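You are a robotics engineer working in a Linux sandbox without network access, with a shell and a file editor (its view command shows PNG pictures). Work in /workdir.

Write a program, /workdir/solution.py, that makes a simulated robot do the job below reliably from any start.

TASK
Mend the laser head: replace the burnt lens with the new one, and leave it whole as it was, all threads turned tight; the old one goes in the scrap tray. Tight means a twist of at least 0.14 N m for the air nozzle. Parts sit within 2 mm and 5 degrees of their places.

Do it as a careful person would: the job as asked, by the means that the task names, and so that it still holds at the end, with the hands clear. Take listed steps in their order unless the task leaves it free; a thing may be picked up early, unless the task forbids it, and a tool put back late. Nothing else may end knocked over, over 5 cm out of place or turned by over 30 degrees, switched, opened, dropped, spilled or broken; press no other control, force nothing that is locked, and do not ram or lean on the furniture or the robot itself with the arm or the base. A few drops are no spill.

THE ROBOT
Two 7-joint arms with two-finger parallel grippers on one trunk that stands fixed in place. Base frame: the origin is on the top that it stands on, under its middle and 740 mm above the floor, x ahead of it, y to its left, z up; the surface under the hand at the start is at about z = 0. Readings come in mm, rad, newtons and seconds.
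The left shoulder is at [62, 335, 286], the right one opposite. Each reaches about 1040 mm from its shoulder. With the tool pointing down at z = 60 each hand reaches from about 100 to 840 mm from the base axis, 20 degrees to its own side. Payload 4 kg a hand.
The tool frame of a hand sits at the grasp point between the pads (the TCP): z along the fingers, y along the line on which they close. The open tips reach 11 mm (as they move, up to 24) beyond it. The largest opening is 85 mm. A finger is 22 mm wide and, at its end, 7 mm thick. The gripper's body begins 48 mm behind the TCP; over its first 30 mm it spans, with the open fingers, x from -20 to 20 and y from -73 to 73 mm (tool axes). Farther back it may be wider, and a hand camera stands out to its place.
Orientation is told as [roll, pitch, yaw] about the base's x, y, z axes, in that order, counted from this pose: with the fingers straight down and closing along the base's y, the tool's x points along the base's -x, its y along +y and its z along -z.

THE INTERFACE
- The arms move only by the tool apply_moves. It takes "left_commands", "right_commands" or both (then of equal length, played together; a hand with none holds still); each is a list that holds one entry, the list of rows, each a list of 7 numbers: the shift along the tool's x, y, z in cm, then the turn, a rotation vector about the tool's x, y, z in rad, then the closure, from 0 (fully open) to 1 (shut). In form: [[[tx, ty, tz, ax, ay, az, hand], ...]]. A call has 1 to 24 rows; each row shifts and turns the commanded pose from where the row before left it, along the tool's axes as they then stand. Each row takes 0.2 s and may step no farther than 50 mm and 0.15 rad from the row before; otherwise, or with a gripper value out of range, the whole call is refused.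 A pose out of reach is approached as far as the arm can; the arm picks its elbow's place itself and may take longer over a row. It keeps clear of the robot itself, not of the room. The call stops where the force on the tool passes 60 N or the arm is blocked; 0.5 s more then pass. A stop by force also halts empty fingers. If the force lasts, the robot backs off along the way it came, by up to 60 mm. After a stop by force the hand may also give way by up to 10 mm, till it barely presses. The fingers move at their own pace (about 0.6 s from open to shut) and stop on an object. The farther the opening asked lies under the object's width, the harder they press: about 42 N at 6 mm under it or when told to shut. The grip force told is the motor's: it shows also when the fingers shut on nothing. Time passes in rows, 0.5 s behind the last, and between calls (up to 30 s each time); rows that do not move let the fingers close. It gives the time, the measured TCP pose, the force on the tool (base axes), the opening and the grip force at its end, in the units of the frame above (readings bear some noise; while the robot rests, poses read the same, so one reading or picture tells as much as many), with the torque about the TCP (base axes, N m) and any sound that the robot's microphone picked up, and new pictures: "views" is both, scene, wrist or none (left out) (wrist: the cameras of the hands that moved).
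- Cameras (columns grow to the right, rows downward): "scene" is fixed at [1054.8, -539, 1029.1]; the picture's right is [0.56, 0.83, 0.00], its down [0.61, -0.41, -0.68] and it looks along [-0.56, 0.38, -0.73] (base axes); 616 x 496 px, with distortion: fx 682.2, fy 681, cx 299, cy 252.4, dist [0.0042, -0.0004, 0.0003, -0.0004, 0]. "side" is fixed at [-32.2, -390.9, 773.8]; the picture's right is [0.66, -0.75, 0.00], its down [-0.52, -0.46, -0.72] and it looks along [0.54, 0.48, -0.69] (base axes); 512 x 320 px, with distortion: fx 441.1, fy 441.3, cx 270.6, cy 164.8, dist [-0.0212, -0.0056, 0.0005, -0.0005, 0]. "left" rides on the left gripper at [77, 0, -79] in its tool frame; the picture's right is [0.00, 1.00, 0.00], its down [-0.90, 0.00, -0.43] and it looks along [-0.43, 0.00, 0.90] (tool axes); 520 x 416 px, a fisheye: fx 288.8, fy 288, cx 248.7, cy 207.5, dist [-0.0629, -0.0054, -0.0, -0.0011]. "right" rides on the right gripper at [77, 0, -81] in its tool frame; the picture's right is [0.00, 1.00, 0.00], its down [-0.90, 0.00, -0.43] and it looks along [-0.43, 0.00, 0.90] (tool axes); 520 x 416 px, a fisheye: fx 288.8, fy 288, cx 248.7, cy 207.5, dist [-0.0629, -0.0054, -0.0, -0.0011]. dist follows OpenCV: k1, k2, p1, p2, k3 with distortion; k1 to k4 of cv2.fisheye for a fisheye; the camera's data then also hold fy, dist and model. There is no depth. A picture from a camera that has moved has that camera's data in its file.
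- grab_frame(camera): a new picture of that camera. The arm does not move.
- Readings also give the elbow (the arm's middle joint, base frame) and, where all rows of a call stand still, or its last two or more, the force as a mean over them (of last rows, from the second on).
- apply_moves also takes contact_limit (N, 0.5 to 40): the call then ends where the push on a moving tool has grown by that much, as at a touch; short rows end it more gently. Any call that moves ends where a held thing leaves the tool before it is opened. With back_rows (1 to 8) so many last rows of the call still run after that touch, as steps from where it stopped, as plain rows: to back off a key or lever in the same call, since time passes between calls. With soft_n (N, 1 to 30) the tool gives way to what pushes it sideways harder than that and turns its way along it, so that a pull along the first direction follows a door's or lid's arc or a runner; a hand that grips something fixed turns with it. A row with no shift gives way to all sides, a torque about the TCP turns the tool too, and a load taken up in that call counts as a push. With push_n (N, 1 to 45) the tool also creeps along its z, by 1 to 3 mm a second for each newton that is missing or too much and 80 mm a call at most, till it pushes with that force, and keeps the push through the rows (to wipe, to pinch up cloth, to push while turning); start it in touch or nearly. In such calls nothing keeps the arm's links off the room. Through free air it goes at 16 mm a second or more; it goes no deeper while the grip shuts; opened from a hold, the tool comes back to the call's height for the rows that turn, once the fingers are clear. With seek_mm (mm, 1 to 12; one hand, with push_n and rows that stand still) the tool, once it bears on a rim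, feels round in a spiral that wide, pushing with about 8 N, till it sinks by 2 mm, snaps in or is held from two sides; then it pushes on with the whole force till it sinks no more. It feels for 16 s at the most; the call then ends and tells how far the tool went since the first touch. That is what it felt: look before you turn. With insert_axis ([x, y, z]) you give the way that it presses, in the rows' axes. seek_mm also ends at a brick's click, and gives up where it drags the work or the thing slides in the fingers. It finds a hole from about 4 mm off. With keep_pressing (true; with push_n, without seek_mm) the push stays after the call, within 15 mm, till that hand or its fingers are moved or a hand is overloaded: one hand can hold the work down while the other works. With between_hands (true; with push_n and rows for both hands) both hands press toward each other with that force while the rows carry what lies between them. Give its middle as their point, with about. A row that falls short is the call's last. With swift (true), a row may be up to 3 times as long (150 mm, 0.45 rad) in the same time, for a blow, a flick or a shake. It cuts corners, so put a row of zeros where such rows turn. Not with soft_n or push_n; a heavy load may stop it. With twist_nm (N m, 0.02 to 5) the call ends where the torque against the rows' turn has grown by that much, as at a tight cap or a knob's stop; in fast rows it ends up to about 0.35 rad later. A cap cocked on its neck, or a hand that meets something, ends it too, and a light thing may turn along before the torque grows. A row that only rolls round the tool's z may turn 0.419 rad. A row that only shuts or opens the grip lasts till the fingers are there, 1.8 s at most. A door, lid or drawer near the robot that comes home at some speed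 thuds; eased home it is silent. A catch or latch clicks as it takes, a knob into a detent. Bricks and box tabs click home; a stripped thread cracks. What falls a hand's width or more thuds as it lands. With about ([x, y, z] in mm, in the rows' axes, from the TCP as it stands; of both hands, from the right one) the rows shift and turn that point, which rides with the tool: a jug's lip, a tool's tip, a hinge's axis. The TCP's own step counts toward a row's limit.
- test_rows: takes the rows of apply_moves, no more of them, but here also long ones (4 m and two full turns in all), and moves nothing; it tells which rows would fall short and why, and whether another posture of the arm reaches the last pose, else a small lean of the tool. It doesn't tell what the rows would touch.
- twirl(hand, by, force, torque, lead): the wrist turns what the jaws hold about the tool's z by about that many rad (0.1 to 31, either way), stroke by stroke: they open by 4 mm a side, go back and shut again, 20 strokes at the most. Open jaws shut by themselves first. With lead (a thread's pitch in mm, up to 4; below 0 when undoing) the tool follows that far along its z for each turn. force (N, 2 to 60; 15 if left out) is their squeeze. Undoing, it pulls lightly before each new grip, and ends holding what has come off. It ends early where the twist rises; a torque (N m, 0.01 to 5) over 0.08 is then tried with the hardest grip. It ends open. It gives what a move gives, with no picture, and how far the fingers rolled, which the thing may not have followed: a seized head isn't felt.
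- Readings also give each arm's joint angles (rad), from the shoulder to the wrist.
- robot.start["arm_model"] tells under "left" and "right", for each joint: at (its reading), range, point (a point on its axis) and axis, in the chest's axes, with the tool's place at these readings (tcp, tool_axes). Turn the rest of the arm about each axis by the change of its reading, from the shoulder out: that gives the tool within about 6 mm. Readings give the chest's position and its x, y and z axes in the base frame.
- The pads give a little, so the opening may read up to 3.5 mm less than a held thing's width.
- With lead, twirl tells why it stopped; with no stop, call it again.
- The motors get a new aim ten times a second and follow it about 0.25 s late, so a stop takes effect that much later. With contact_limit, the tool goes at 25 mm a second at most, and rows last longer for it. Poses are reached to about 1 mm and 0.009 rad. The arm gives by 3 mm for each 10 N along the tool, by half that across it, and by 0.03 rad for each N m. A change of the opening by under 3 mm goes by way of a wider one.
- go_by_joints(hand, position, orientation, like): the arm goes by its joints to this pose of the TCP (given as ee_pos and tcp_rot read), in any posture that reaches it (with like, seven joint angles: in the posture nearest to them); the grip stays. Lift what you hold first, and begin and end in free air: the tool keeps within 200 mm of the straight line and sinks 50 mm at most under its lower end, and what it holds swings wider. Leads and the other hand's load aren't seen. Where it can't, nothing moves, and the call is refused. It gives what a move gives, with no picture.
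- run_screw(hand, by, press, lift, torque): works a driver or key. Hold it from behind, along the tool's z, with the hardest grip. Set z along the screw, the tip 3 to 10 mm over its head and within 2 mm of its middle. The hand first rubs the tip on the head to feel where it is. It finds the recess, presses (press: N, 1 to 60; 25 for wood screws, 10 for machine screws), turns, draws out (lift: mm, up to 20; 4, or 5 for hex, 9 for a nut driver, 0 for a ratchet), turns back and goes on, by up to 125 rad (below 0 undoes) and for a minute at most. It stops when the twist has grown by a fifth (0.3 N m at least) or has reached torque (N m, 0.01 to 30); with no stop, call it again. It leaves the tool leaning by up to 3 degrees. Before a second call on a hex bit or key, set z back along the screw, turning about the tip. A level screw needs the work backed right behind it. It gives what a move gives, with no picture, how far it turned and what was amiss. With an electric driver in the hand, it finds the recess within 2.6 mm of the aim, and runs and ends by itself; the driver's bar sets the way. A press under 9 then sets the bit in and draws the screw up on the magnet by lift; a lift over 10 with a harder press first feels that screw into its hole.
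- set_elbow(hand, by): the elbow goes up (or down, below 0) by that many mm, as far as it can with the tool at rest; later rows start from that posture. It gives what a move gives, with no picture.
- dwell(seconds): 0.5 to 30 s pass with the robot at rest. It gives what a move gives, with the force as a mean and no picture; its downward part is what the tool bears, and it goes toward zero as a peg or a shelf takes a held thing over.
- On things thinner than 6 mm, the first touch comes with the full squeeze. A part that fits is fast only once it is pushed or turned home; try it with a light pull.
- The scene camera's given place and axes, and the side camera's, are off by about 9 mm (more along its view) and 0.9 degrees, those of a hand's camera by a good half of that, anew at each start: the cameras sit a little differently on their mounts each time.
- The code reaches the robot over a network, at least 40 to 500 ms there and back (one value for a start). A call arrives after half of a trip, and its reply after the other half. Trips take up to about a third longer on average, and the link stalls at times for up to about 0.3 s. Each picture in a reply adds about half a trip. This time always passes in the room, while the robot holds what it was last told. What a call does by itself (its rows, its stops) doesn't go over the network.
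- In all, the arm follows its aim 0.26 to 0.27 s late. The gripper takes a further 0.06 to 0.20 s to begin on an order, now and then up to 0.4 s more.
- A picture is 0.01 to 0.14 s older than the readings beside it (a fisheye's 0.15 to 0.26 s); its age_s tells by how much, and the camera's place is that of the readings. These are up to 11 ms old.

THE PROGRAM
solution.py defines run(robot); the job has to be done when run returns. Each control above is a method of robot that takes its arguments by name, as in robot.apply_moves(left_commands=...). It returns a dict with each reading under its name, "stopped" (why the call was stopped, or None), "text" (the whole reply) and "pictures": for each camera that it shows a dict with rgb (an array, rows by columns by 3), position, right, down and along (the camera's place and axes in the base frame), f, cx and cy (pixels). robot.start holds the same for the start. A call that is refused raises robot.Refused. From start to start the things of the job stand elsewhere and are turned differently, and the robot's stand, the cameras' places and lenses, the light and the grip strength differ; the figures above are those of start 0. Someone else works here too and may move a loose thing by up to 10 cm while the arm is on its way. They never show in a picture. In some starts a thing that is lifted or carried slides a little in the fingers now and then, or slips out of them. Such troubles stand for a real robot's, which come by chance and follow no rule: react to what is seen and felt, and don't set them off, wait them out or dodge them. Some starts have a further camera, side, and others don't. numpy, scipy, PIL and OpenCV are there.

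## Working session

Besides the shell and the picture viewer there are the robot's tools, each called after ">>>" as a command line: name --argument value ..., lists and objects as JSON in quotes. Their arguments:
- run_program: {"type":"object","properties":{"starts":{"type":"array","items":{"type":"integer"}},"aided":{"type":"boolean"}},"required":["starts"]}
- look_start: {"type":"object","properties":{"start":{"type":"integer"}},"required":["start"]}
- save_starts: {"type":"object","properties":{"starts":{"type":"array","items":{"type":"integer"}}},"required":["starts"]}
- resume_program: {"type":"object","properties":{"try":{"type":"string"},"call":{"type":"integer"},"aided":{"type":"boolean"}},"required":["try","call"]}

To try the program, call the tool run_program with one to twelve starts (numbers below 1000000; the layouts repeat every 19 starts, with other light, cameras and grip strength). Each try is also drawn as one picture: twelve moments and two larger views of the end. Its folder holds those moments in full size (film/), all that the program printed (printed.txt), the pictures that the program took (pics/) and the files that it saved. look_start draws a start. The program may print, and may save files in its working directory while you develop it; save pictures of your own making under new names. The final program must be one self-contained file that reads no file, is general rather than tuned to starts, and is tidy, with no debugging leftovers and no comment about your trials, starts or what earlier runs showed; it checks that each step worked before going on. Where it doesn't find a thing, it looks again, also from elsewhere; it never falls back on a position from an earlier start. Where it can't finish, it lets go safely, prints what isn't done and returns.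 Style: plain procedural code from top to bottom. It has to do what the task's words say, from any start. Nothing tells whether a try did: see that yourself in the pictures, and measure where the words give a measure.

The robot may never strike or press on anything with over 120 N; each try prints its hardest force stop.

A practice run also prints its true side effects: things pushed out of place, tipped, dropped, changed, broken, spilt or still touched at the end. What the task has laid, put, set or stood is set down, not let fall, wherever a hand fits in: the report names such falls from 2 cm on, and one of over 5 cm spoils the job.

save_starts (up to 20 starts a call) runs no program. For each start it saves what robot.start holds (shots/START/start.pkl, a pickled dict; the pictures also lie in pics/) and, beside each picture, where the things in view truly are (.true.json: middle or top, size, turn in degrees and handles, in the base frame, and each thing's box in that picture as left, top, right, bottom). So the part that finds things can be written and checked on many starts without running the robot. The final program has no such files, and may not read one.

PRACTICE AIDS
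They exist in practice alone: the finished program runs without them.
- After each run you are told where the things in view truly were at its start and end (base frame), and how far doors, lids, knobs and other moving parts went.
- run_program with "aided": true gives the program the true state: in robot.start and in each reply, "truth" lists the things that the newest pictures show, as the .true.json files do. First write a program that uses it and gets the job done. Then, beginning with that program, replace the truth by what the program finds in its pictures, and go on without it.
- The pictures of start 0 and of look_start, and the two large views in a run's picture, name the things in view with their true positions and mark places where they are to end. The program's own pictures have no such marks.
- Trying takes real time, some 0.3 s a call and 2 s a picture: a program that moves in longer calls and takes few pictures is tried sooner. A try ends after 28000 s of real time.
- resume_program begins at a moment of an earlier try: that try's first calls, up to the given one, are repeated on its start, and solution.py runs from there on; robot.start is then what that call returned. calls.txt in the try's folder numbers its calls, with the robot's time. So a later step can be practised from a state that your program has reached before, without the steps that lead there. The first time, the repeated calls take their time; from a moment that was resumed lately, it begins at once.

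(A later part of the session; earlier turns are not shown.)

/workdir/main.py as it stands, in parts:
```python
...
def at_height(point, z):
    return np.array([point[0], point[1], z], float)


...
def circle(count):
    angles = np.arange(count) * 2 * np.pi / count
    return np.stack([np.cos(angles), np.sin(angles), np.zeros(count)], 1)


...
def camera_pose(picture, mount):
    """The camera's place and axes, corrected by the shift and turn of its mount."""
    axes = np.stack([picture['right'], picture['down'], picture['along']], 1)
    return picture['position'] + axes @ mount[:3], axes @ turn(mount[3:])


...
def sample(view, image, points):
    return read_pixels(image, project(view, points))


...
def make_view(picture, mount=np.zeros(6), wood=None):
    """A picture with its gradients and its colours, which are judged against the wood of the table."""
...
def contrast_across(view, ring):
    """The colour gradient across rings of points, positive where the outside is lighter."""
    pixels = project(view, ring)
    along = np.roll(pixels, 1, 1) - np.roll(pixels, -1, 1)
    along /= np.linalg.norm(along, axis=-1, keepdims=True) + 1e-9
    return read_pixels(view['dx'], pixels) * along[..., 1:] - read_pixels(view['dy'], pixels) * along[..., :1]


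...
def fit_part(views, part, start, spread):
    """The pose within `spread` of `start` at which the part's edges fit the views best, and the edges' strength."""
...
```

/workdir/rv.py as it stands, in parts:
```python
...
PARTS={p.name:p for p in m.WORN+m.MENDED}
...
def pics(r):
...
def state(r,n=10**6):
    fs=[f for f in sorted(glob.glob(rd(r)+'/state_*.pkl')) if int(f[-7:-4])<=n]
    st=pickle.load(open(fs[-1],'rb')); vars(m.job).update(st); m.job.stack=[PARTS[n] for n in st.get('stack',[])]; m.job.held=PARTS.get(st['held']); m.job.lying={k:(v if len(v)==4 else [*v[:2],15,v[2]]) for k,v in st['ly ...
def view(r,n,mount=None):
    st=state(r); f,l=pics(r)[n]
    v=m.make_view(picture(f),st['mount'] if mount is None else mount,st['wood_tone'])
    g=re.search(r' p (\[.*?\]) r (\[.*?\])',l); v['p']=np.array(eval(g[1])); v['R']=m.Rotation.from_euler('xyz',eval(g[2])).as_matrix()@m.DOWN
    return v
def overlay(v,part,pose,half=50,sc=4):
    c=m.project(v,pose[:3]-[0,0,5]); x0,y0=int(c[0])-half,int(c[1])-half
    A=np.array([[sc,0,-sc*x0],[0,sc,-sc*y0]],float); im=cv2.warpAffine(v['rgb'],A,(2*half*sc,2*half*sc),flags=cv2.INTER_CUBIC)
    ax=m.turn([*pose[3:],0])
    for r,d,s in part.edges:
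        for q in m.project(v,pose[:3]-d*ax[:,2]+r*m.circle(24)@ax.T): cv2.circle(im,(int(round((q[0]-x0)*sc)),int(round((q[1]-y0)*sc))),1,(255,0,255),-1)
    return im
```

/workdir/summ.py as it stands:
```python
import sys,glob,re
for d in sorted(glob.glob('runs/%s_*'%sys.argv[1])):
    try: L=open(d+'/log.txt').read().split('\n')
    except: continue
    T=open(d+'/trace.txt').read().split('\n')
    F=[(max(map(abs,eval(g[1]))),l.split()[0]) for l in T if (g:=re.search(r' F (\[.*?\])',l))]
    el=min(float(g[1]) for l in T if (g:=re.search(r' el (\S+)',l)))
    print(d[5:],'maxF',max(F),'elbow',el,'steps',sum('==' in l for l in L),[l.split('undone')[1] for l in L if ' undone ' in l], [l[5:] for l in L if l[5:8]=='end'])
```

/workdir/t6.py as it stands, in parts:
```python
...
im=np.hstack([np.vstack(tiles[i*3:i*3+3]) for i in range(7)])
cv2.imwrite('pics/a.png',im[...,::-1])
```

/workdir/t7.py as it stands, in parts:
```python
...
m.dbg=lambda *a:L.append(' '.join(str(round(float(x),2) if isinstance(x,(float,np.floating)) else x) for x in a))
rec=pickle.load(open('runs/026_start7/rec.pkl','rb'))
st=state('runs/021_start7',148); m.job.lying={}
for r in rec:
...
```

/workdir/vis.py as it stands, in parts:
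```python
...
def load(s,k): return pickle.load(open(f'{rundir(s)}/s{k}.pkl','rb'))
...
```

```bash
cd /workdir; python summ.py 028; echo; grep "tray\|==" runs/028_start11/log.txt | cut -c1-120; echo; awk '$1>=78' runs/028_start8/log.txt | grep -v "roll" | cut -c1-150 | head -n 48; grep " pic " runs/028_start8/trace.txt | awk '$1>=78' | grep -v "{}" | cut -c1-220
```

```text
028_start0 maxF (6.3, '290') elbow 431.8 steps 11 [' 0.085'] ['end t 527.600 real 524']
028_start1 maxF (4.0, '48') elbow 474.7 steps 11 [' 0.083'] ['end t 531.900 real 543']
028_start10 maxF (4.1, '49') elbow 433.3 steps 12 [' 0.078'] ['end t 552.700 real 530']
028_start11 maxF (5.7, '52') elbow 453.2 steps 6 [] ['end t 324.800 real 318']
028_start12 maxF (4.0, '334') elbow 264.0 steps 14 [' 0.106'] ['end t 535.400 real 539']
028_start13 maxF (5.8, '68') elbow 417.6 steps 11 [' 0.112'] ['end t 527.700 real 522']
028_start18 maxF (5.1, '68') elbow 486.3 steps 11 [' 0.015'] ['end t 504.800 real 496']
028_start2 maxF (4.5, '394') elbow 434.0 steps 17 [' 0.036'] ['end t 653.000 real 649']
028_start3 maxF (5.7, '356') elbow 460.1 steps 13 [' 0.102'] ['end t 613.100 real 615']
028_start4 maxF (7.7, '64') elbow 469.9 steps 14 [' 0.094'] ['end t 728.400 real 697']
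028_start6 maxF (5.5, '71') elbow 463.2 steps 11 [' 0.117'] ['end t 514.000 real 539']
028_start8 maxF (22.5, '161') elbow 472.8 steps 4 [] ['end t 271.100 real 271']

   0 == find the laser head t 0.000 real 0
  45 == take the air nozzle off t 71.700 real 73
  91 == take the air ring off t 172.300 real 168
 110 == take the spacer off t 201.700 real 191
 132 == take the burnt lens off t 233.800 real 214
 145 == put the burnt lens in the scrap tray t 252.100 real 226

  82   grip air nozzle 41.800 40.000 hold [  0.52   0.   -34.2 ] 0.000 [0.5, -0.2, -0.1]
  84   pull [ 0.  -0.1  0. ] [-1.0, -0.5, 0.5] stopped in row 5 (right hand): the force on the tool changed by as much as was asked; the commanded pos
  91   grip air nozzle 40.800 39.800 hold [  0.01   0.   -34.7 ] 0.000 [-0.3, -0.3, 0.9]
  93   pull [0. 0. 0.] [0.3, -1.0, 0.2] stopped in row 5 (right hand): the force on the tool changed by as much as was asked; the commanded pose now l
  98   grip air nozzle 41.200 40.300 hold [ -0.36  -0.   -34.3 ] 0.000 [0.4, 0.0, -0.8]
 100   pull [0.2 0.4 0. ] [-0.5, -0.5, -0.5] stopped in row 4 (right hand): the force on the tool changed by as much as was asked; the commanded pose 
 105   grip air nozzle 41.400 40.500 hold [ -0.2  -0.  -33.7] -0.002 [0.1, -0.2, 0.2]
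 107   pull [0.  0.1 8. ] [1.0, 0.1, 0.0] None
 111   hold air nozzle [  0.   0. -34.] shift [-0.06  0.24  0.  ] lean 0.031 edge 10.927
 112   pose [280.17 236.18  40.  ] yaw 2.094 tilt [0. 0.] cost 0.408 rank 0
 113 SOUND ['heard: thud']
 113 STOP stopped in row 13 (right hand): the held thing left the tool; the commanded pose is now the measured one
 113 SLIPPED air nozzle [281.2 236.8  57.6] 33.300
 113 MISHAP take the air nozzle off
 113 == see where the parts are t 187.900 real 188
 116   pose [202.03 188.92 252.  ] yaw 2.094 tilt [ 0. -0.] cost 0.001 rank 0
 119 ON HEAD air nozzle [248.82 120.19 160.     0.     0.  ] 7.079 0.656
 120   pose [248.82 120.19 126.  ] yaw 2.094 tilt [ 0. -0.] cost 0.001 rank 0
 124   two views [249.82 119.5  142.99   0.23   0.19] 6.843 match 0.769
 125   pose [243.61 127.31 110.48] yaw 2.269 tilt [0.15 0.13] cost 17.188 rank 0
 131   grip air nozzle 33.800 0.700 hold [  2.88  -0.   -33.34] 0.096 [-1.6, -0.7, 0.8]
 133 MISHAP see where the parts are
 133 == see where the parts are t 212.700 real 210
 136   pose [192.04 181.92 252.  ] yaw 2.269 tilt [ 0. -0.] cost 0.001 rank 0
 139 ON HEAD air nozzle [249.27 119.61 160.     0.     0.  ] 7.264 0.674
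 140   pose [249.27 119.61 126.  ] yaw 2.269 tilt [ 0. -0.] cost 0.000 rank 0
 144   two views [250.1  119.01 146.12   0.23   0.28] 6.005 match 0.784
 145   pose [192.04 181.92 221.  ] yaw 2.269 tilt [ 0. -0.] cost 0.000 rank 0
 148 ON HEAD air ring [238.15 128.83 115.     0.     0.  ] 5.258 0.962
 149   pose [238.15 128.83 129.5 ] yaw 2.269 tilt [ 0. -0.] cost 0.000 rank 0
 153   two views [238.38 129.28 110.76   0.07  -0.04] 6.697 match 0.999
 153   overturned [239.58 129.9  116.79  -0.04   0.08] 6.894
 157   grip air ring 29.400 40.100 hold [ 0.41  0.   15.8 ] 0.000 [-0.1, -0.5, 3.6]
 160   pose [279.73 236.32  39.3 ] yaw 2.269 tilt [-0. -0.] cost 0.000 rank 0
 161 TRAVEL SHORT [279.73 236.32  57.3 ] [278.8 240.4  72.1] None
 164 TRAVEL SHORT [279.73 236.32  57.3 ] [279.6 240.1  72.2] None
 167   pose [279.73 236.32  39.3 ] yaw 2.269 tilt [-0. -0.] cost 0.000 rank 0
 168 TRAVEL SHORT [279.73 236.32  57.3 ] [281.5 240.8  72. ] None
 171 TRAVEL SHORT [279.73 236.32  57.3 ] [277.5 246.8  71.1] None
 178 end t 271.100 real 271
111 pic {'spacer ring': ([237.0, 128.0, 91.0], 0), 'air ring': ([237.0, 128.0, 103.0], 0), 'air nozzle': ([237.0, 128.0, 163.0], 0), 'burnt lens': ([237.0, 128.0, 79.0], 0)}
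119 pic {'air nozzle': ([299.0, 197.0, 21.0], 90)}
139 pic {'air ring': ([238.0, 130.0, 103.0], 0), 'burnt lens': ([238.0, 129.0, 79.0], 0)}
144 pic {'spacer ring': ([238.0, 130.0, 91.0], 0)}
```

```bash
cd /workdir && awk '$1>=43 && $1<=108' runs/028_start8/log.txt | grep "roll -" | cut -c1-110; awk '$1>=145' runs/028_start11/log.txt | cut -c1-100 | head -n 8; cat > t5.py <<'EOF'
from rv import *
r='runs/028_start11'
P=pics(r); ks=list(P); print(ks)
ims=[]
for n in [ks[0],[k for k in ks if k>145][0],[k for k in ks if k>145][2]]:
    v=view(r,n); im=v['rgb'].copy(); cv2.putText(im,str(n),(5,25),0,0.8,(255,255,0),2); o=np.stack([v['orange'],v['wood'],v['red']],-1)*255
    ims.append(np.vstack([im,o.astype(np.uint8)]))
mp=cv2.resize(cv2.imread(r+'/map.png'),(416,416)); ims.append(np.vstack([mp,mp*0]))
cv2.imwrite('pics/a.png',cv2.resize(np.hstack(ims)[...,::-1],None,fx=0.75,fy=0.75,interpolation=cv2.INTER_AREA))
EOF
python t5.py
```

```text
  46   roll -0.600 -0.597 None 0.020 [236.8 128.4 105.2] [-0.6, -0.1, 0.1] j7 -1.148 [0.8, -17.9, 565.5]
  47   roll -2.800 -2.811 None 0.040 [236.9 128.6 105.4] [-1.6, -1.9, -0.3] j7 0.312 [329.9, -138.2, 550.7]
  56   roll -3.400 -3.403 None -0.020 [236.5 128.2 106.4] [-1.9, -5.0, 1.8] j7 1.672 [340.7, -144.1, 536.7]
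  61   roll -3.400 -3.402 None -0.020 [237.3 128.6 106.7] [-0.3, -2.0, 0.9] j7 1.656 [355.8, -140.1, 525.7]
  66   roll -3.400 -3.398 None -0.030 [237.2 128.7 107.5] [1.0, 1.4, 1.5] j7 1.700 [345.1, -143.2, 530.3]
  71   roll -3.400 -3.400 None 0.040 [236.4 128.2 108.1] [-0.7, 2.6, 0.5] j7 1.679 [355.6, -143.0, 523.2]
  76   roll -2.238 -2.243 None 0.000 [236.8 128.2 107.5] [0.2, 2.2, 2.9] j7 1.541 [103.8, -75.7, 616.4]
  83   roll -0.800 -0.066 stopped in row 2 (right hand): the torque grew by the amount asked; the commanded po
  92   roll -0.800 -0.190 stopped in row 3 (right hand): the torque grew by the amount asked; the commanded po
  99   roll -0.800 -0.185 stopped in row 3 (right hand): the torque grew by the amount asked; the commanded po
 106   roll -0.800 -0.799 None 0.000 [237.2 128.3 108.3] [1.3, -0.5, 1.1] j7 -0.988 [17.6, -31.5, 577.3]
 145 == put the burnt lens in the scrap tray t 252.100 real 226
 146   pose [ 418.08 -107.66  170.  ] yaw -2.443 tilt [ 0. -0.] cost 0.000 rank 0
 150   pose [ 418.08 -107.66  300.  ] yaw -2.443 tilt [ 0. -0.] cost 0.001 rank 0
 154   pose [ 538.08 -107.66  280.  ] yaw -2.443 tilt [ 0. -0.] cost 0.004 rank 0
 158   pose [455.17   6.46 280.  ] yaw -2.443 tilt [ 0. -0.] cost 0.000 rank 0
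 162   pose [321.   -37.13 280.  ] yaw -2.443 tilt [ 0. -0.] cost 0.000 rank 0
 166   pose [ 321.  -178.2  280. ] yaw -2.443 tilt [ 0. -0.] cost 0.001 rank 0
 170   pose [ 455.17 -221.79  280.  ] yaw -2.443 tilt [ 0. -0.] cost 0.001 rank 0
[4, 8, 11, 14, 17, 20, 23, 26, 29, 37, 45, 85, 96, 115, 137, 149, 153, 157, 161, 165, 169, 173, 177, 181, 185, 189]
```

View /workdir/pics/a.png

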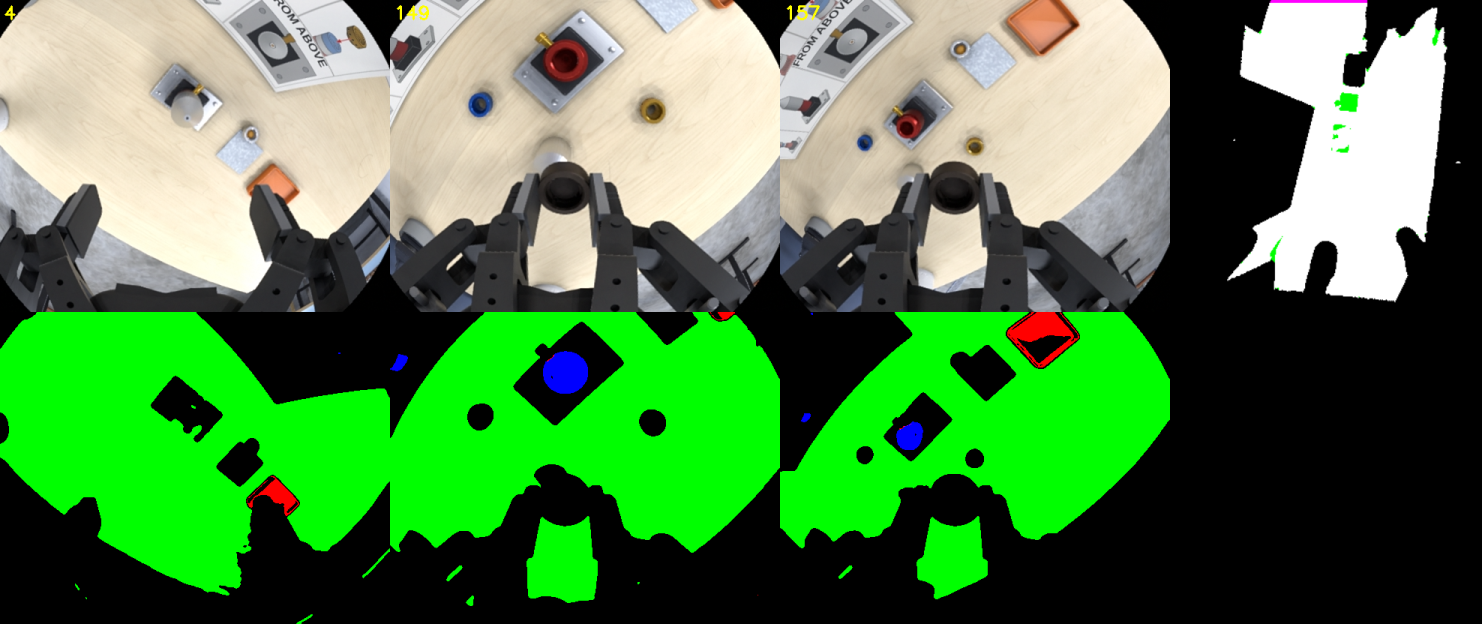

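```bash
cd /workdir && grep -c "  pull" runs/028_*/log.txt | tr '\n' ' ' | sed 's/runs.028_start//g; s/.log.txt//g'; echo; sed -n 76,100p runs/028_start8/trace.txt | grep "twist\|contact" | cut -c1-150; grep -h "  tray" runs/028_*/log.txt | awk '{$1="";print}' | sed 's/.*\] \[//' | tr '\n' ';' | cut -c1-1500; echo; for s in 2 12 10; do echo "-- $s"; grep "==\|two views\|overturned\|  grip [^a]\|grip air ring\|fallen" runs/028_start$s/log.txt | awk '$1>165' | cut -c1-110 | head -n 26; done
```

```text
0:1 1:1 10:1 11:1 12:1 13:1 18:1 2:1 3:1 4:1 6:1 8:5 
76 apply 15 {'twist_nm': 0.12} t 137.5 p [236.8, 128.2, 107.5] r [0.004, 0.0, -0.63] F [0.2, 2.2, 2.9] Tz 0.0 w 40.9 j7 1.541 el 616.4 
77 apply 9 {'contact_limit': 6} t 139.9 p [237.5, 128.5, 114.9] r [0.002, 0.0, -0.637] F [0.4, -0.5, -1.4] Tz -0.03 w 40.9 j7 1.529 el 620.1 
83 apply 6 {'twist_nm': 0.12} t 148.9 p [236.4, 129.1, 107.7] r [0.0, -0.002, 2.485] F [-2.1, 0.7, 1.0] Tz -0.02 w 40.8 j7 -1.154 el 550.6 stopped in 
84 apply 9 {'contact_limit': 6} t 150.4 p [236.4, 129.0, 107.7] r [0.0, 0.0, 2.487] F [-1.0, -0.5, 0.5] Tz 0.03 w 40.8 j7 -1.154 el 550.5 stopped in r
92 apply 6 {'twist_nm': 0.12} t 159.2 p [237.2, 128.0, 107.2] r [0.0, 0.0, 2.131] F [1.2, -0.9, -0.4] Tz 0.02 w 40.8 j7 -1.506 el 550.6 stopped in row
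93 apply 9 {'contact_limit': 6} t 160.8 p [237.2, 128.0, 107.2] r [0.0, 0.0, 2.131] F [0.3, -1.0, 0.2] Tz 0.03 w 40.8 j7 -1.508 el 550.6 stopped in ro
99 apply 6 {'twist_nm': 0.12} t 167.3 p [237.2, 127.8, 107.7] r [-0.002, 0.0, 2.127] F [-0.2, -1.6, 0.3] Tz -0.03 w 41.1 j7 -1.518 el 555.5 stopped in
100 apply 9 {'contact_limit': 6} t 168.8 p [237.4, 128.2, 107.7] r [0.0, -0.002, 2.127] F [-0.5, -0.5, -0.5] Tz 0.02 w 41.1 j7 -1.52 el 552.4 stopped 
 82.96 117.66] 84.560 8864.000; 83.58 108.46] 84.289 8920.000; 83.58 108.66] 84.289 8900.000; 85.37 111.64] 84.289 9140.000;118.41 82.19] 84.289 9312.000;107.86 83.58] 84.289 8888.000;108.64 83.66] 84.806 8848.000;122.48 88.98] 83.991 9468.000;107.77 86.92] 84.094 8976.000;109.55 85.69] 83.660 9208.000;118.83 84.1 ] 82.875 9076.000;108.88 83.57] 83.830 8892.000;109.11 84.15] 83.660 9012.000;112.29 83.81] 83.884 8200.000;109.99 85.47] 83.660 8944.000;116.97 85.83] 84.806 6156.000;114.7 85.16] 83.884 8756.000; 83.53 121.36] 84.560 8976.000; 83.98 108.66] 84.289 8484.000; 83.78 108.86] 84.289 8472.000;95.61 82.32] 1.685 6216.000; 82.58 118.51] 84.560 8776.000; 83.96 108.56] 83.991 8896.000; 83.93 108.89] 83.660 8852.000; 85.57 111.25] 84.289 9188.000; 84.19 101.35] 84.560 7076.000; 84.37 115.8 ] 12.095 8612.000; 84.39 109.12] 12.529 9060.000; 84.17 108.68] 12.529 8940.000; 75.67 107.2 ] 14.036 6224.000; 97.2 121.69] 12.339 9876.000; 86.12 116.71] 12.200 7696.000;112.86 84.15] 83.660 7700.000;108.87 84.06] 83.991 8992.000;108.89 83.71] 83.660 8968.000; 84. 116.] 0.000 7520.000;88.15 84.31] 84.094 6504.000;88.57 85.92] 83.660 6560.000;114.43 84.85] 84.560 8112.000;116.17 82.82] 83.660 8736.000;113.19 82.59] 84.094 9172.000;108.46 83.58] 84.289 8876.000;108.86 83.38] 84.289 8884.000;117.41 83.78] 84.289 8772.000;112.84 82.99] 84.289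 8188.000;111.48 83.74] 84.472 7156.000; 82.53 116.21] 84.094 7812.000; 83.56 108.92] 84.144 8684.000; 83.75 108.77] 83.991 8648.000; 86.17 112.24] 84.2

-- 2
 169   two views [211.41 143.73  11.03  -0.4   -0.45] 6.762 match 0.996
 169   overturned [213.55 142.76  14.51  -0.2   -0.2 ] 6.936
 178   grip new lens 29.900 23.800 hold [-14.87  -0.    27.86] -2.137 [0.3, -0.8, 0.6]
 186 == fit the new lens t 277.700 real 279
 190   fallen [224.24 187.01  15.     0.54  -1.48] 0.849
 198   grip new lens 30.100 19.700 hold [-2.5   0.   15.55] -0.823 [1.0, 0.0, -0.2]
 205 == fit the new lens t 307.200 real 299
 209   fallen [228.84 187.08  15.     0.27  -1.55] 0.897
 216   grip new lens 30.400 19.300 hold [-2.02  0.   15.48] -0.566 [0.7, -0.1, -0.1]
 224 == fit the new lens t 337.700 real 332
 233   two views [237.37 188.36  11.13   0.21  -0.44] 6.287 match 0.982
 233   overturned [240.14 187.36  14.64   0.2   -0.08] 6.657
 241   grip new lens 29.900 24.000 hold [-14.25   0.    27.8 ] -2.145 [0.4, -0.4, 0.3]
 249 == fit the new lens t 380.100 real 370
 253   fallen [225.05 182.95  15.     0.54  -1.48] 0.864
 263   grip new lens 29.900 19.600 hold [-3.2   0.   15.62] -0.820 [0.5, -0.1, 0.8]
 270 == fit the new lens t 411.900 real 397
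 274   fallen [225.71 183.17  15.     0.27  -1.55] 0.839
 283   grip new lens 30.200 19.200 hold [-2.76 -0.   15.68] -0.571 [1.2, 0.4, -0.1]
 291 == fit the new lens t 444.400 real 427
 300   two views [234.6  187.88  15.65   0.1   -0.01] 7.104 match 0.988
 300   overturned [238.14 187.08  13.85   0.2   -0.2 ] 6.707
 304   grip new lens 29.800 23.500 hold [ 0.2  0.  14.1] -0.000 [0.7, -0.6, 1.1]
 316 == fit the spacer t 475.700 real 463
 325   two views [280.09 268.73  15.66  -0.01  -0.04] 7.433 match 0.998
 325   overturned [279.72 268.6   20.32  -0.02  -0.1 ] 7.030
-- 12
 172 == fit the new lens t 258.600 real 258
 176   fallen [440.22  -9.01  15.     1.36  -0.79] 0.882
 184   grip new lens 30.000 17.800 hold [ 4.6  -0.   16.87] 1.069 [0.0, 0.1, 0.3]
 191 == fit the new lens t 288.700 real 283
 200   two views [439.67   7.91  14.72  -0.15  -0.03] 7.146 match 0.991
 200   overturned [439.66  10.71  14.34   0.2    0.2 ] 6.748
 207   grip new lens 30.100 20.500 hold [-0.8   0.   14.77] -0.145 [0.0, 0.4, -0.2]
 214 == fit the new lens t 319.400 real 309
 223   two views [439.83  10.33  15.42   0.05   0.  ] 6.684 match 0.997
 223   overturned [439.3   13.78  14.16   0.2    0.06] 7.021
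 227   grip new lens 30.000 16.600 hold [-0.36  0.   14.3 ] 0.000 [0.5, 0.3, -0.2]
 242 == fit the spacer t 352.900 real 347
 251   two views [443.58 -64.26  15.89  -0.03  -0.  ] 7.726 match 1.000
 251   overturned [444.05 -65.11  21.61   0.07   0.04] 6.906
 256   grip spacer 30.200 20.600 hold [-0.5 -0.  14.7] -0.005 [0.2, -0.2, 1.0]
 272 == fit the air ring t 389.300 real 386
 281   two views [ 475.77 -128.11   15.94   -0.05    0.  ] 7.569 match 1.000
 281   overturned [ 475.77 -127.56   20.51   -0.04   -0.  ] 6.602
 286   grip air ring 29.600 20.400 hold [-0.28 -0.   15.2 ] 0.000 [-0.5, 0.1, 0.2]
 298 == fit the air nozzle t 422.000 real 420
 307   two views [ 591.91 -175.31   73.25    0.      0.  ] 10.499 match 0.862
 325 == turn the air nozzle tight t 459.700 real 463
-- 10
 166   two views [222.92  13.66  20.36  -0.45  -0.17] 7.418 match 0.835
 166   overturned [222.95  14.79  24.65  -0.07   0.03] 7.405
 176   grip new lens 29.900 39.100 hold [-0.84  0.   14.3 ] -0.135 [-0.3, -0.4, 0.7]
 183 == fit the new lens t 310.600 real 274
 192   two views [316.24 -37.34  16.31  -0.04   0.04] 7.309 match 0.889
 192   overturned [316.96 -37.03  22.86  -0.02   0.02] 7.014
 197   grip new lens 29.600 39.800 hold [-0.31 -0.   14.8 ] -0.004 [-1.0, 0.5, 0.1]
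 213 == fit the spacer t 350.800 real 321
 222   two views [332.75  70.76  16.63  -0.03   0.02] 7.209 match 1.000
 222   overturned [333.06  70.77  22.04  -0.02   0.03] 6.991
 226   grip spacer 29.800 32.600 hold [ 0.48 -0.   14.5 ] 0.002 [-0.3, 0.4, 0.8]
 240 == fit the air ring t 387.600 real 360
 249   two views [291.46 281.62  16.29   0.02   0.04] 7.706 match 1.000
 249   overturned [291.24 281.71  22.07   0.03  -0.01] 6.965
 256   grip air ring 29.400 39.700 hold [ 0.49  0.   13.6 ] 0.000 [0.1, -0.3, -0.2]
 268 == fit the air nozzle t 425.200 real 400
 277   two views [197.05 108.53  73.84  -0.     0.  ] 11.843 match 0.817
 297 == turn the air nozzle tight t 468.900 real 449
```

```bash
cd /workdir && grep " pic " runs/028_start12/trace.txt | grep "new lens" | sed "s/pic.*'new lens'/ /" | cut -c1-50 | head -n 5; awk '$1>=150 && $1<=176' runs/028_start12/log.txt | cut -c1-120 | grep -v pose; cat > t8.py <<'EOF'
from rv import *
def two(r,n):
    P=list(pics(r)); i=P.index(n); return view(r,P[i-1]),view(r,n)
rows=[]
cases=[(2,169,[211,145,17]),(2,233,[237,188,17]),(10,166,[223,15,21]),(12,200,[440,9,17]),(12,223,[440,10,17]),(2,325,[280,268.7,17])]
for s,n,t in cases:
    vs=two(f'runs/028_start{s}',n)
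    rows.append(np.vstack([overlay(v,m.NEW_LENS,np.array([*t,0,0.]),half=h,sc=240//(2*h)) for v,h in zip(vs,(24,40))]))
cv2.imwrite('pics/a.png',np.hstack(rows)[...,::-1])
EOF
python t8.py
```

```text
4  : ([497.0, -17.0, 9.0], 0), 'air nozzle': ([572
176  : ([444.0, -1.0, 15.0], 88)}
195  : ([440.0, 8.0, 9.0], 0)}
218  : ([440.0, 10.0, 9.0], 0)}
232  : ([571.0, -62.0, 106.0], 0)}
 153   see new lens [495.93 -16.93  17.     0.     0.  ] edge 6.182 match 1.000
 158   two views [495.91 -16.82  13.99  -0.02   0.05] 6.436 match 1.000
 158   overturned [493.55 -14.07  12.13  -0.05   0.2 ] 6.797
 165   grip new lens 29.400 21.200 hold [-16.31   0.    29.69] -2.142 [-0.6, -0.4, 0.0]
 170   set down 3.675 0.200
 172 == fit the new lens t 258.600 real 258
 176   see new lens [596.47 -35.15  17.     0.     0.  ] edge 6.005 match 0.227
 176   fallen [440.22  -9.01  15.     1.36  -0.79] 0.882
```

View /workdir/pics/a.png

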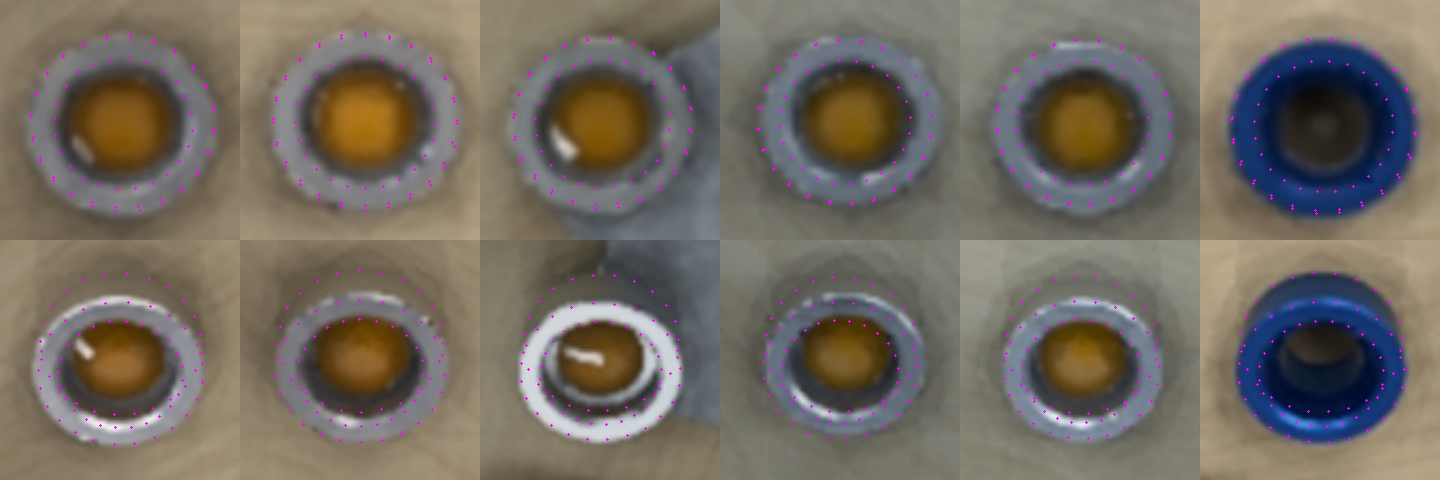

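```bash
cd /workdir && cat > mkset.py <<'EOF'
# collect ring views with truth from aided runs
from rv import *
import sys
out=[]
names={'new lens':'new lens','spacer':'spacer ring','air ring':'air ring','burnt lens':'burnt lens','air nozzle':'air nozzle'}
for r in sorted(sum((glob.glob(f'runs/{p}_*') for p in sys.argv[1:]),[])):
    P=pics(r); ks=list(P); T={}; TT={}
    for l in open(r+'/trace.txt'):
        if ' pic ' in l: T.update(eval(l.split(' pic ')[1])); TT[int(l.split()[0])]=dict(T)
    st=state(r); 
    def V(n):
        v=view(r,n); return {k:v[k] for k in ('rgb','position','right','down','along','f','fy','cx','cy','dist','model','p','R')}
    part=None
    for l in open(r+'/log.txt'):
        n=int(l.split()[0])
        if g:=re.search(r'(?:see|ON HEAD) (new lens|spacer|air ring|burnt lens|air nozzle)',l): part=g[1]
        kind=None
        if 'two views' in l: kind='two'; vs=[V(ks[ks.index(n)-1]),V(n)]
        elif g:=re.search(r'  (is_at|hold) (new lens|spacer|air ring|burnt lens|air nozzle)',l): kind=g[1]; part=g[2]; vs=[V(n)]
        if kind: out.append(dict(run=r,n=n,kind=kind,part=part,views=vs,truth=TT[n].get(names[part]),head=st['head'],mount=st['mount'],wood=st['wood_tone'],line=l))
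pickle.dump(out,open('set.pkl','wb')); print(len(out))
EOF
python mkset.py 028 027; cat > t9.py <<'EOF'
from rv import *
S=pickle.load(open('set.pkl','rb'))
def mv(s): return [m.make_view(v,s['mount'],s['wood']) for v in s['views']]
rs=np.arange(6,16.6,0.3); ds=np.arange(-1,13,0.5); ims=[]
for name in ('new lens','spacer','air ring'):
    for half in (0,1):
        acc=np.zeros((len(ds),len(rs)))
        ss=[s for s in S if s['kind']=='is_at' and s['part']==name]
        for s in ss:
            v=mv(s)[0]; top=m.at_height(s['head'],PARTS[name].seat); c=m.circle(36)
            near=(c@(v['pose'][0]-top)>0)==bool(half)
            for i,d in enumerate(ds):
                ring=top-d*m.UP+rs[:,None,None]*c[None]
                acc[i]+=np.log1p(np.linalg.norm(m.contrast_across(v,ring),axis=-1))[:,near].mean(1)/len(ss)
        from scipy import ndimage as N
        pk=[(round(rs[j],1),ds[i],round(acc[i,j],2)) for i,j in zip(*np.where((acc==N.maximum_filter(acc,5))&(acc>2.1)))]
        print(name,'near' if half else 'far',len(ss),str(pk).replace('np.float64','').replace('(','').replace(')',''))
def cue(v,top):
    g=v['rgb'].astype(np.float32).mean(-1); c=m.circle(24)
    b=lambda r:np.median(m.sample(v,g,(top+r*c)[None]))
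    return np.log((b(12.5)+8)/(b(9.3)+8))
for name in ('new lens','spacer','air ring'):
    a=[]
    for s in S:
        if s['kind']=='two' and s['part']==name and s['truth'] and s['truth'][1]<20:
            v=mv(s)[0]; top=m.fit_part([v],PARTS[name],[*s['truth'][0][:2],s['truth'][0][2]+8,0,0],[2,2,0,0,0])[0][:3]; a.append(cue(v,top))
    print(name,np.sort(a))
rec=pickle.load(open('runs/026_start7/rec.pkl','rb')); st=state('runs/021_start7',148)
for r in rec:
    if r['tag']=='down' and r['k']<3:
        v=m.make_view(r['pic'],st['mount'],st['wood_tone']); top=m.fit_part([v],PARTS[r['part']],[*r['truth']['centre'][:2],17,0,0],[3,3,0,0,0])[0][:3]
        print(r['part'],round(cue(v,top),2),end='; ')
EOF
python t9.py
```

```text
Traceback (most recent call last):
  File "/workdir/mkset.py", line 15, in <module>
    n=int(l.split()[0])
ValueError: invalid literal for int() with base 10: 'the'
Traceback (most recent call last):
  File "/workdir/t9.py", line 2, in <module>
    S=pickle.load(open('set.pkl','rb'))
                  ~~~~^^^^^^^^^^^^^^^^
FileNotFoundError: [Errno 2] No such file or directory: 'set.pkl'
```

```bash
cd /workdir && sed -i "s/        n=int(l.split()\[0\])$/        if not l[:4].strip().isdigit(): continue\n        n=int(l.split()[0])/" mkset.py && python mkset.py 028 027 && python t9.py
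```

```text
198
new lens far 11 [14.7, 0.5, 2.63, 10.2, 1.0, 3.85, 8.1, 7.0, 2.75, 6.0, 8.0, 2.81, 15.9, 11.0, 2.82, 8.4, 12.5, 2.81]
new lens near 11 [6.0, -1.0, 2.4, 10.8, 0.5, 3.62, 15.0, 1.0, 3.09, 6.0, 4.0, 2.33, 8.7, 5.0, 3.44, 11.4, 9.0, 2.48, 10.5, 11.0, 2.48, 15.0, 11.5, 3.53, 9.9, 12.5, 2.47]
spacer far 21 [14.7, 0.5, 3.65, 10.5, 1.0, 3.33, 7.5, 7.0, 2.25, 15.9, 10.0, 2.97]
spacer near 21 [10.8, -1.0, 2.84, 15.0, 0.5, 2.99, 6.6, 8.0, 3.17, 15.0, 11.0, 2.98]
air ring far 21 [14.7, 0.5, 3.27, 10.2, 1.0, 3.29, 15.9, 9.5, 2.88]
air ring near 21 [11.1, -1.0, 2.89, 15.0, -1.0, 2.62, 15.0, 1.0, 2.61, 6.9, 7.5, 3.17, 9.9, 9.0, 2.22, 15.0, 11.0, 2.94]
new lens [0.4  0.46 0.47 0.5  0.51 0.54 0.55 0.55 0.55 0.57 0.57 0.59 0.61 0.62 0.66 0.68]
spacer [0.27 0.33 0.36 0.37 0.4  0.42 0.43 0.43 0.47 0.51 0.54]
air ring [0.36 0.44 0.47 0.47 0.5  0.51 0.53 0.55 0.55 0.55 0.56 0.63]
new lens -0.07; new lens 0.07; new lens 0.06; spacer 0.13; spacer 0.21; spacer 0.0; air ring 0.25; air ring 0.29; air ring 0.27; 
```

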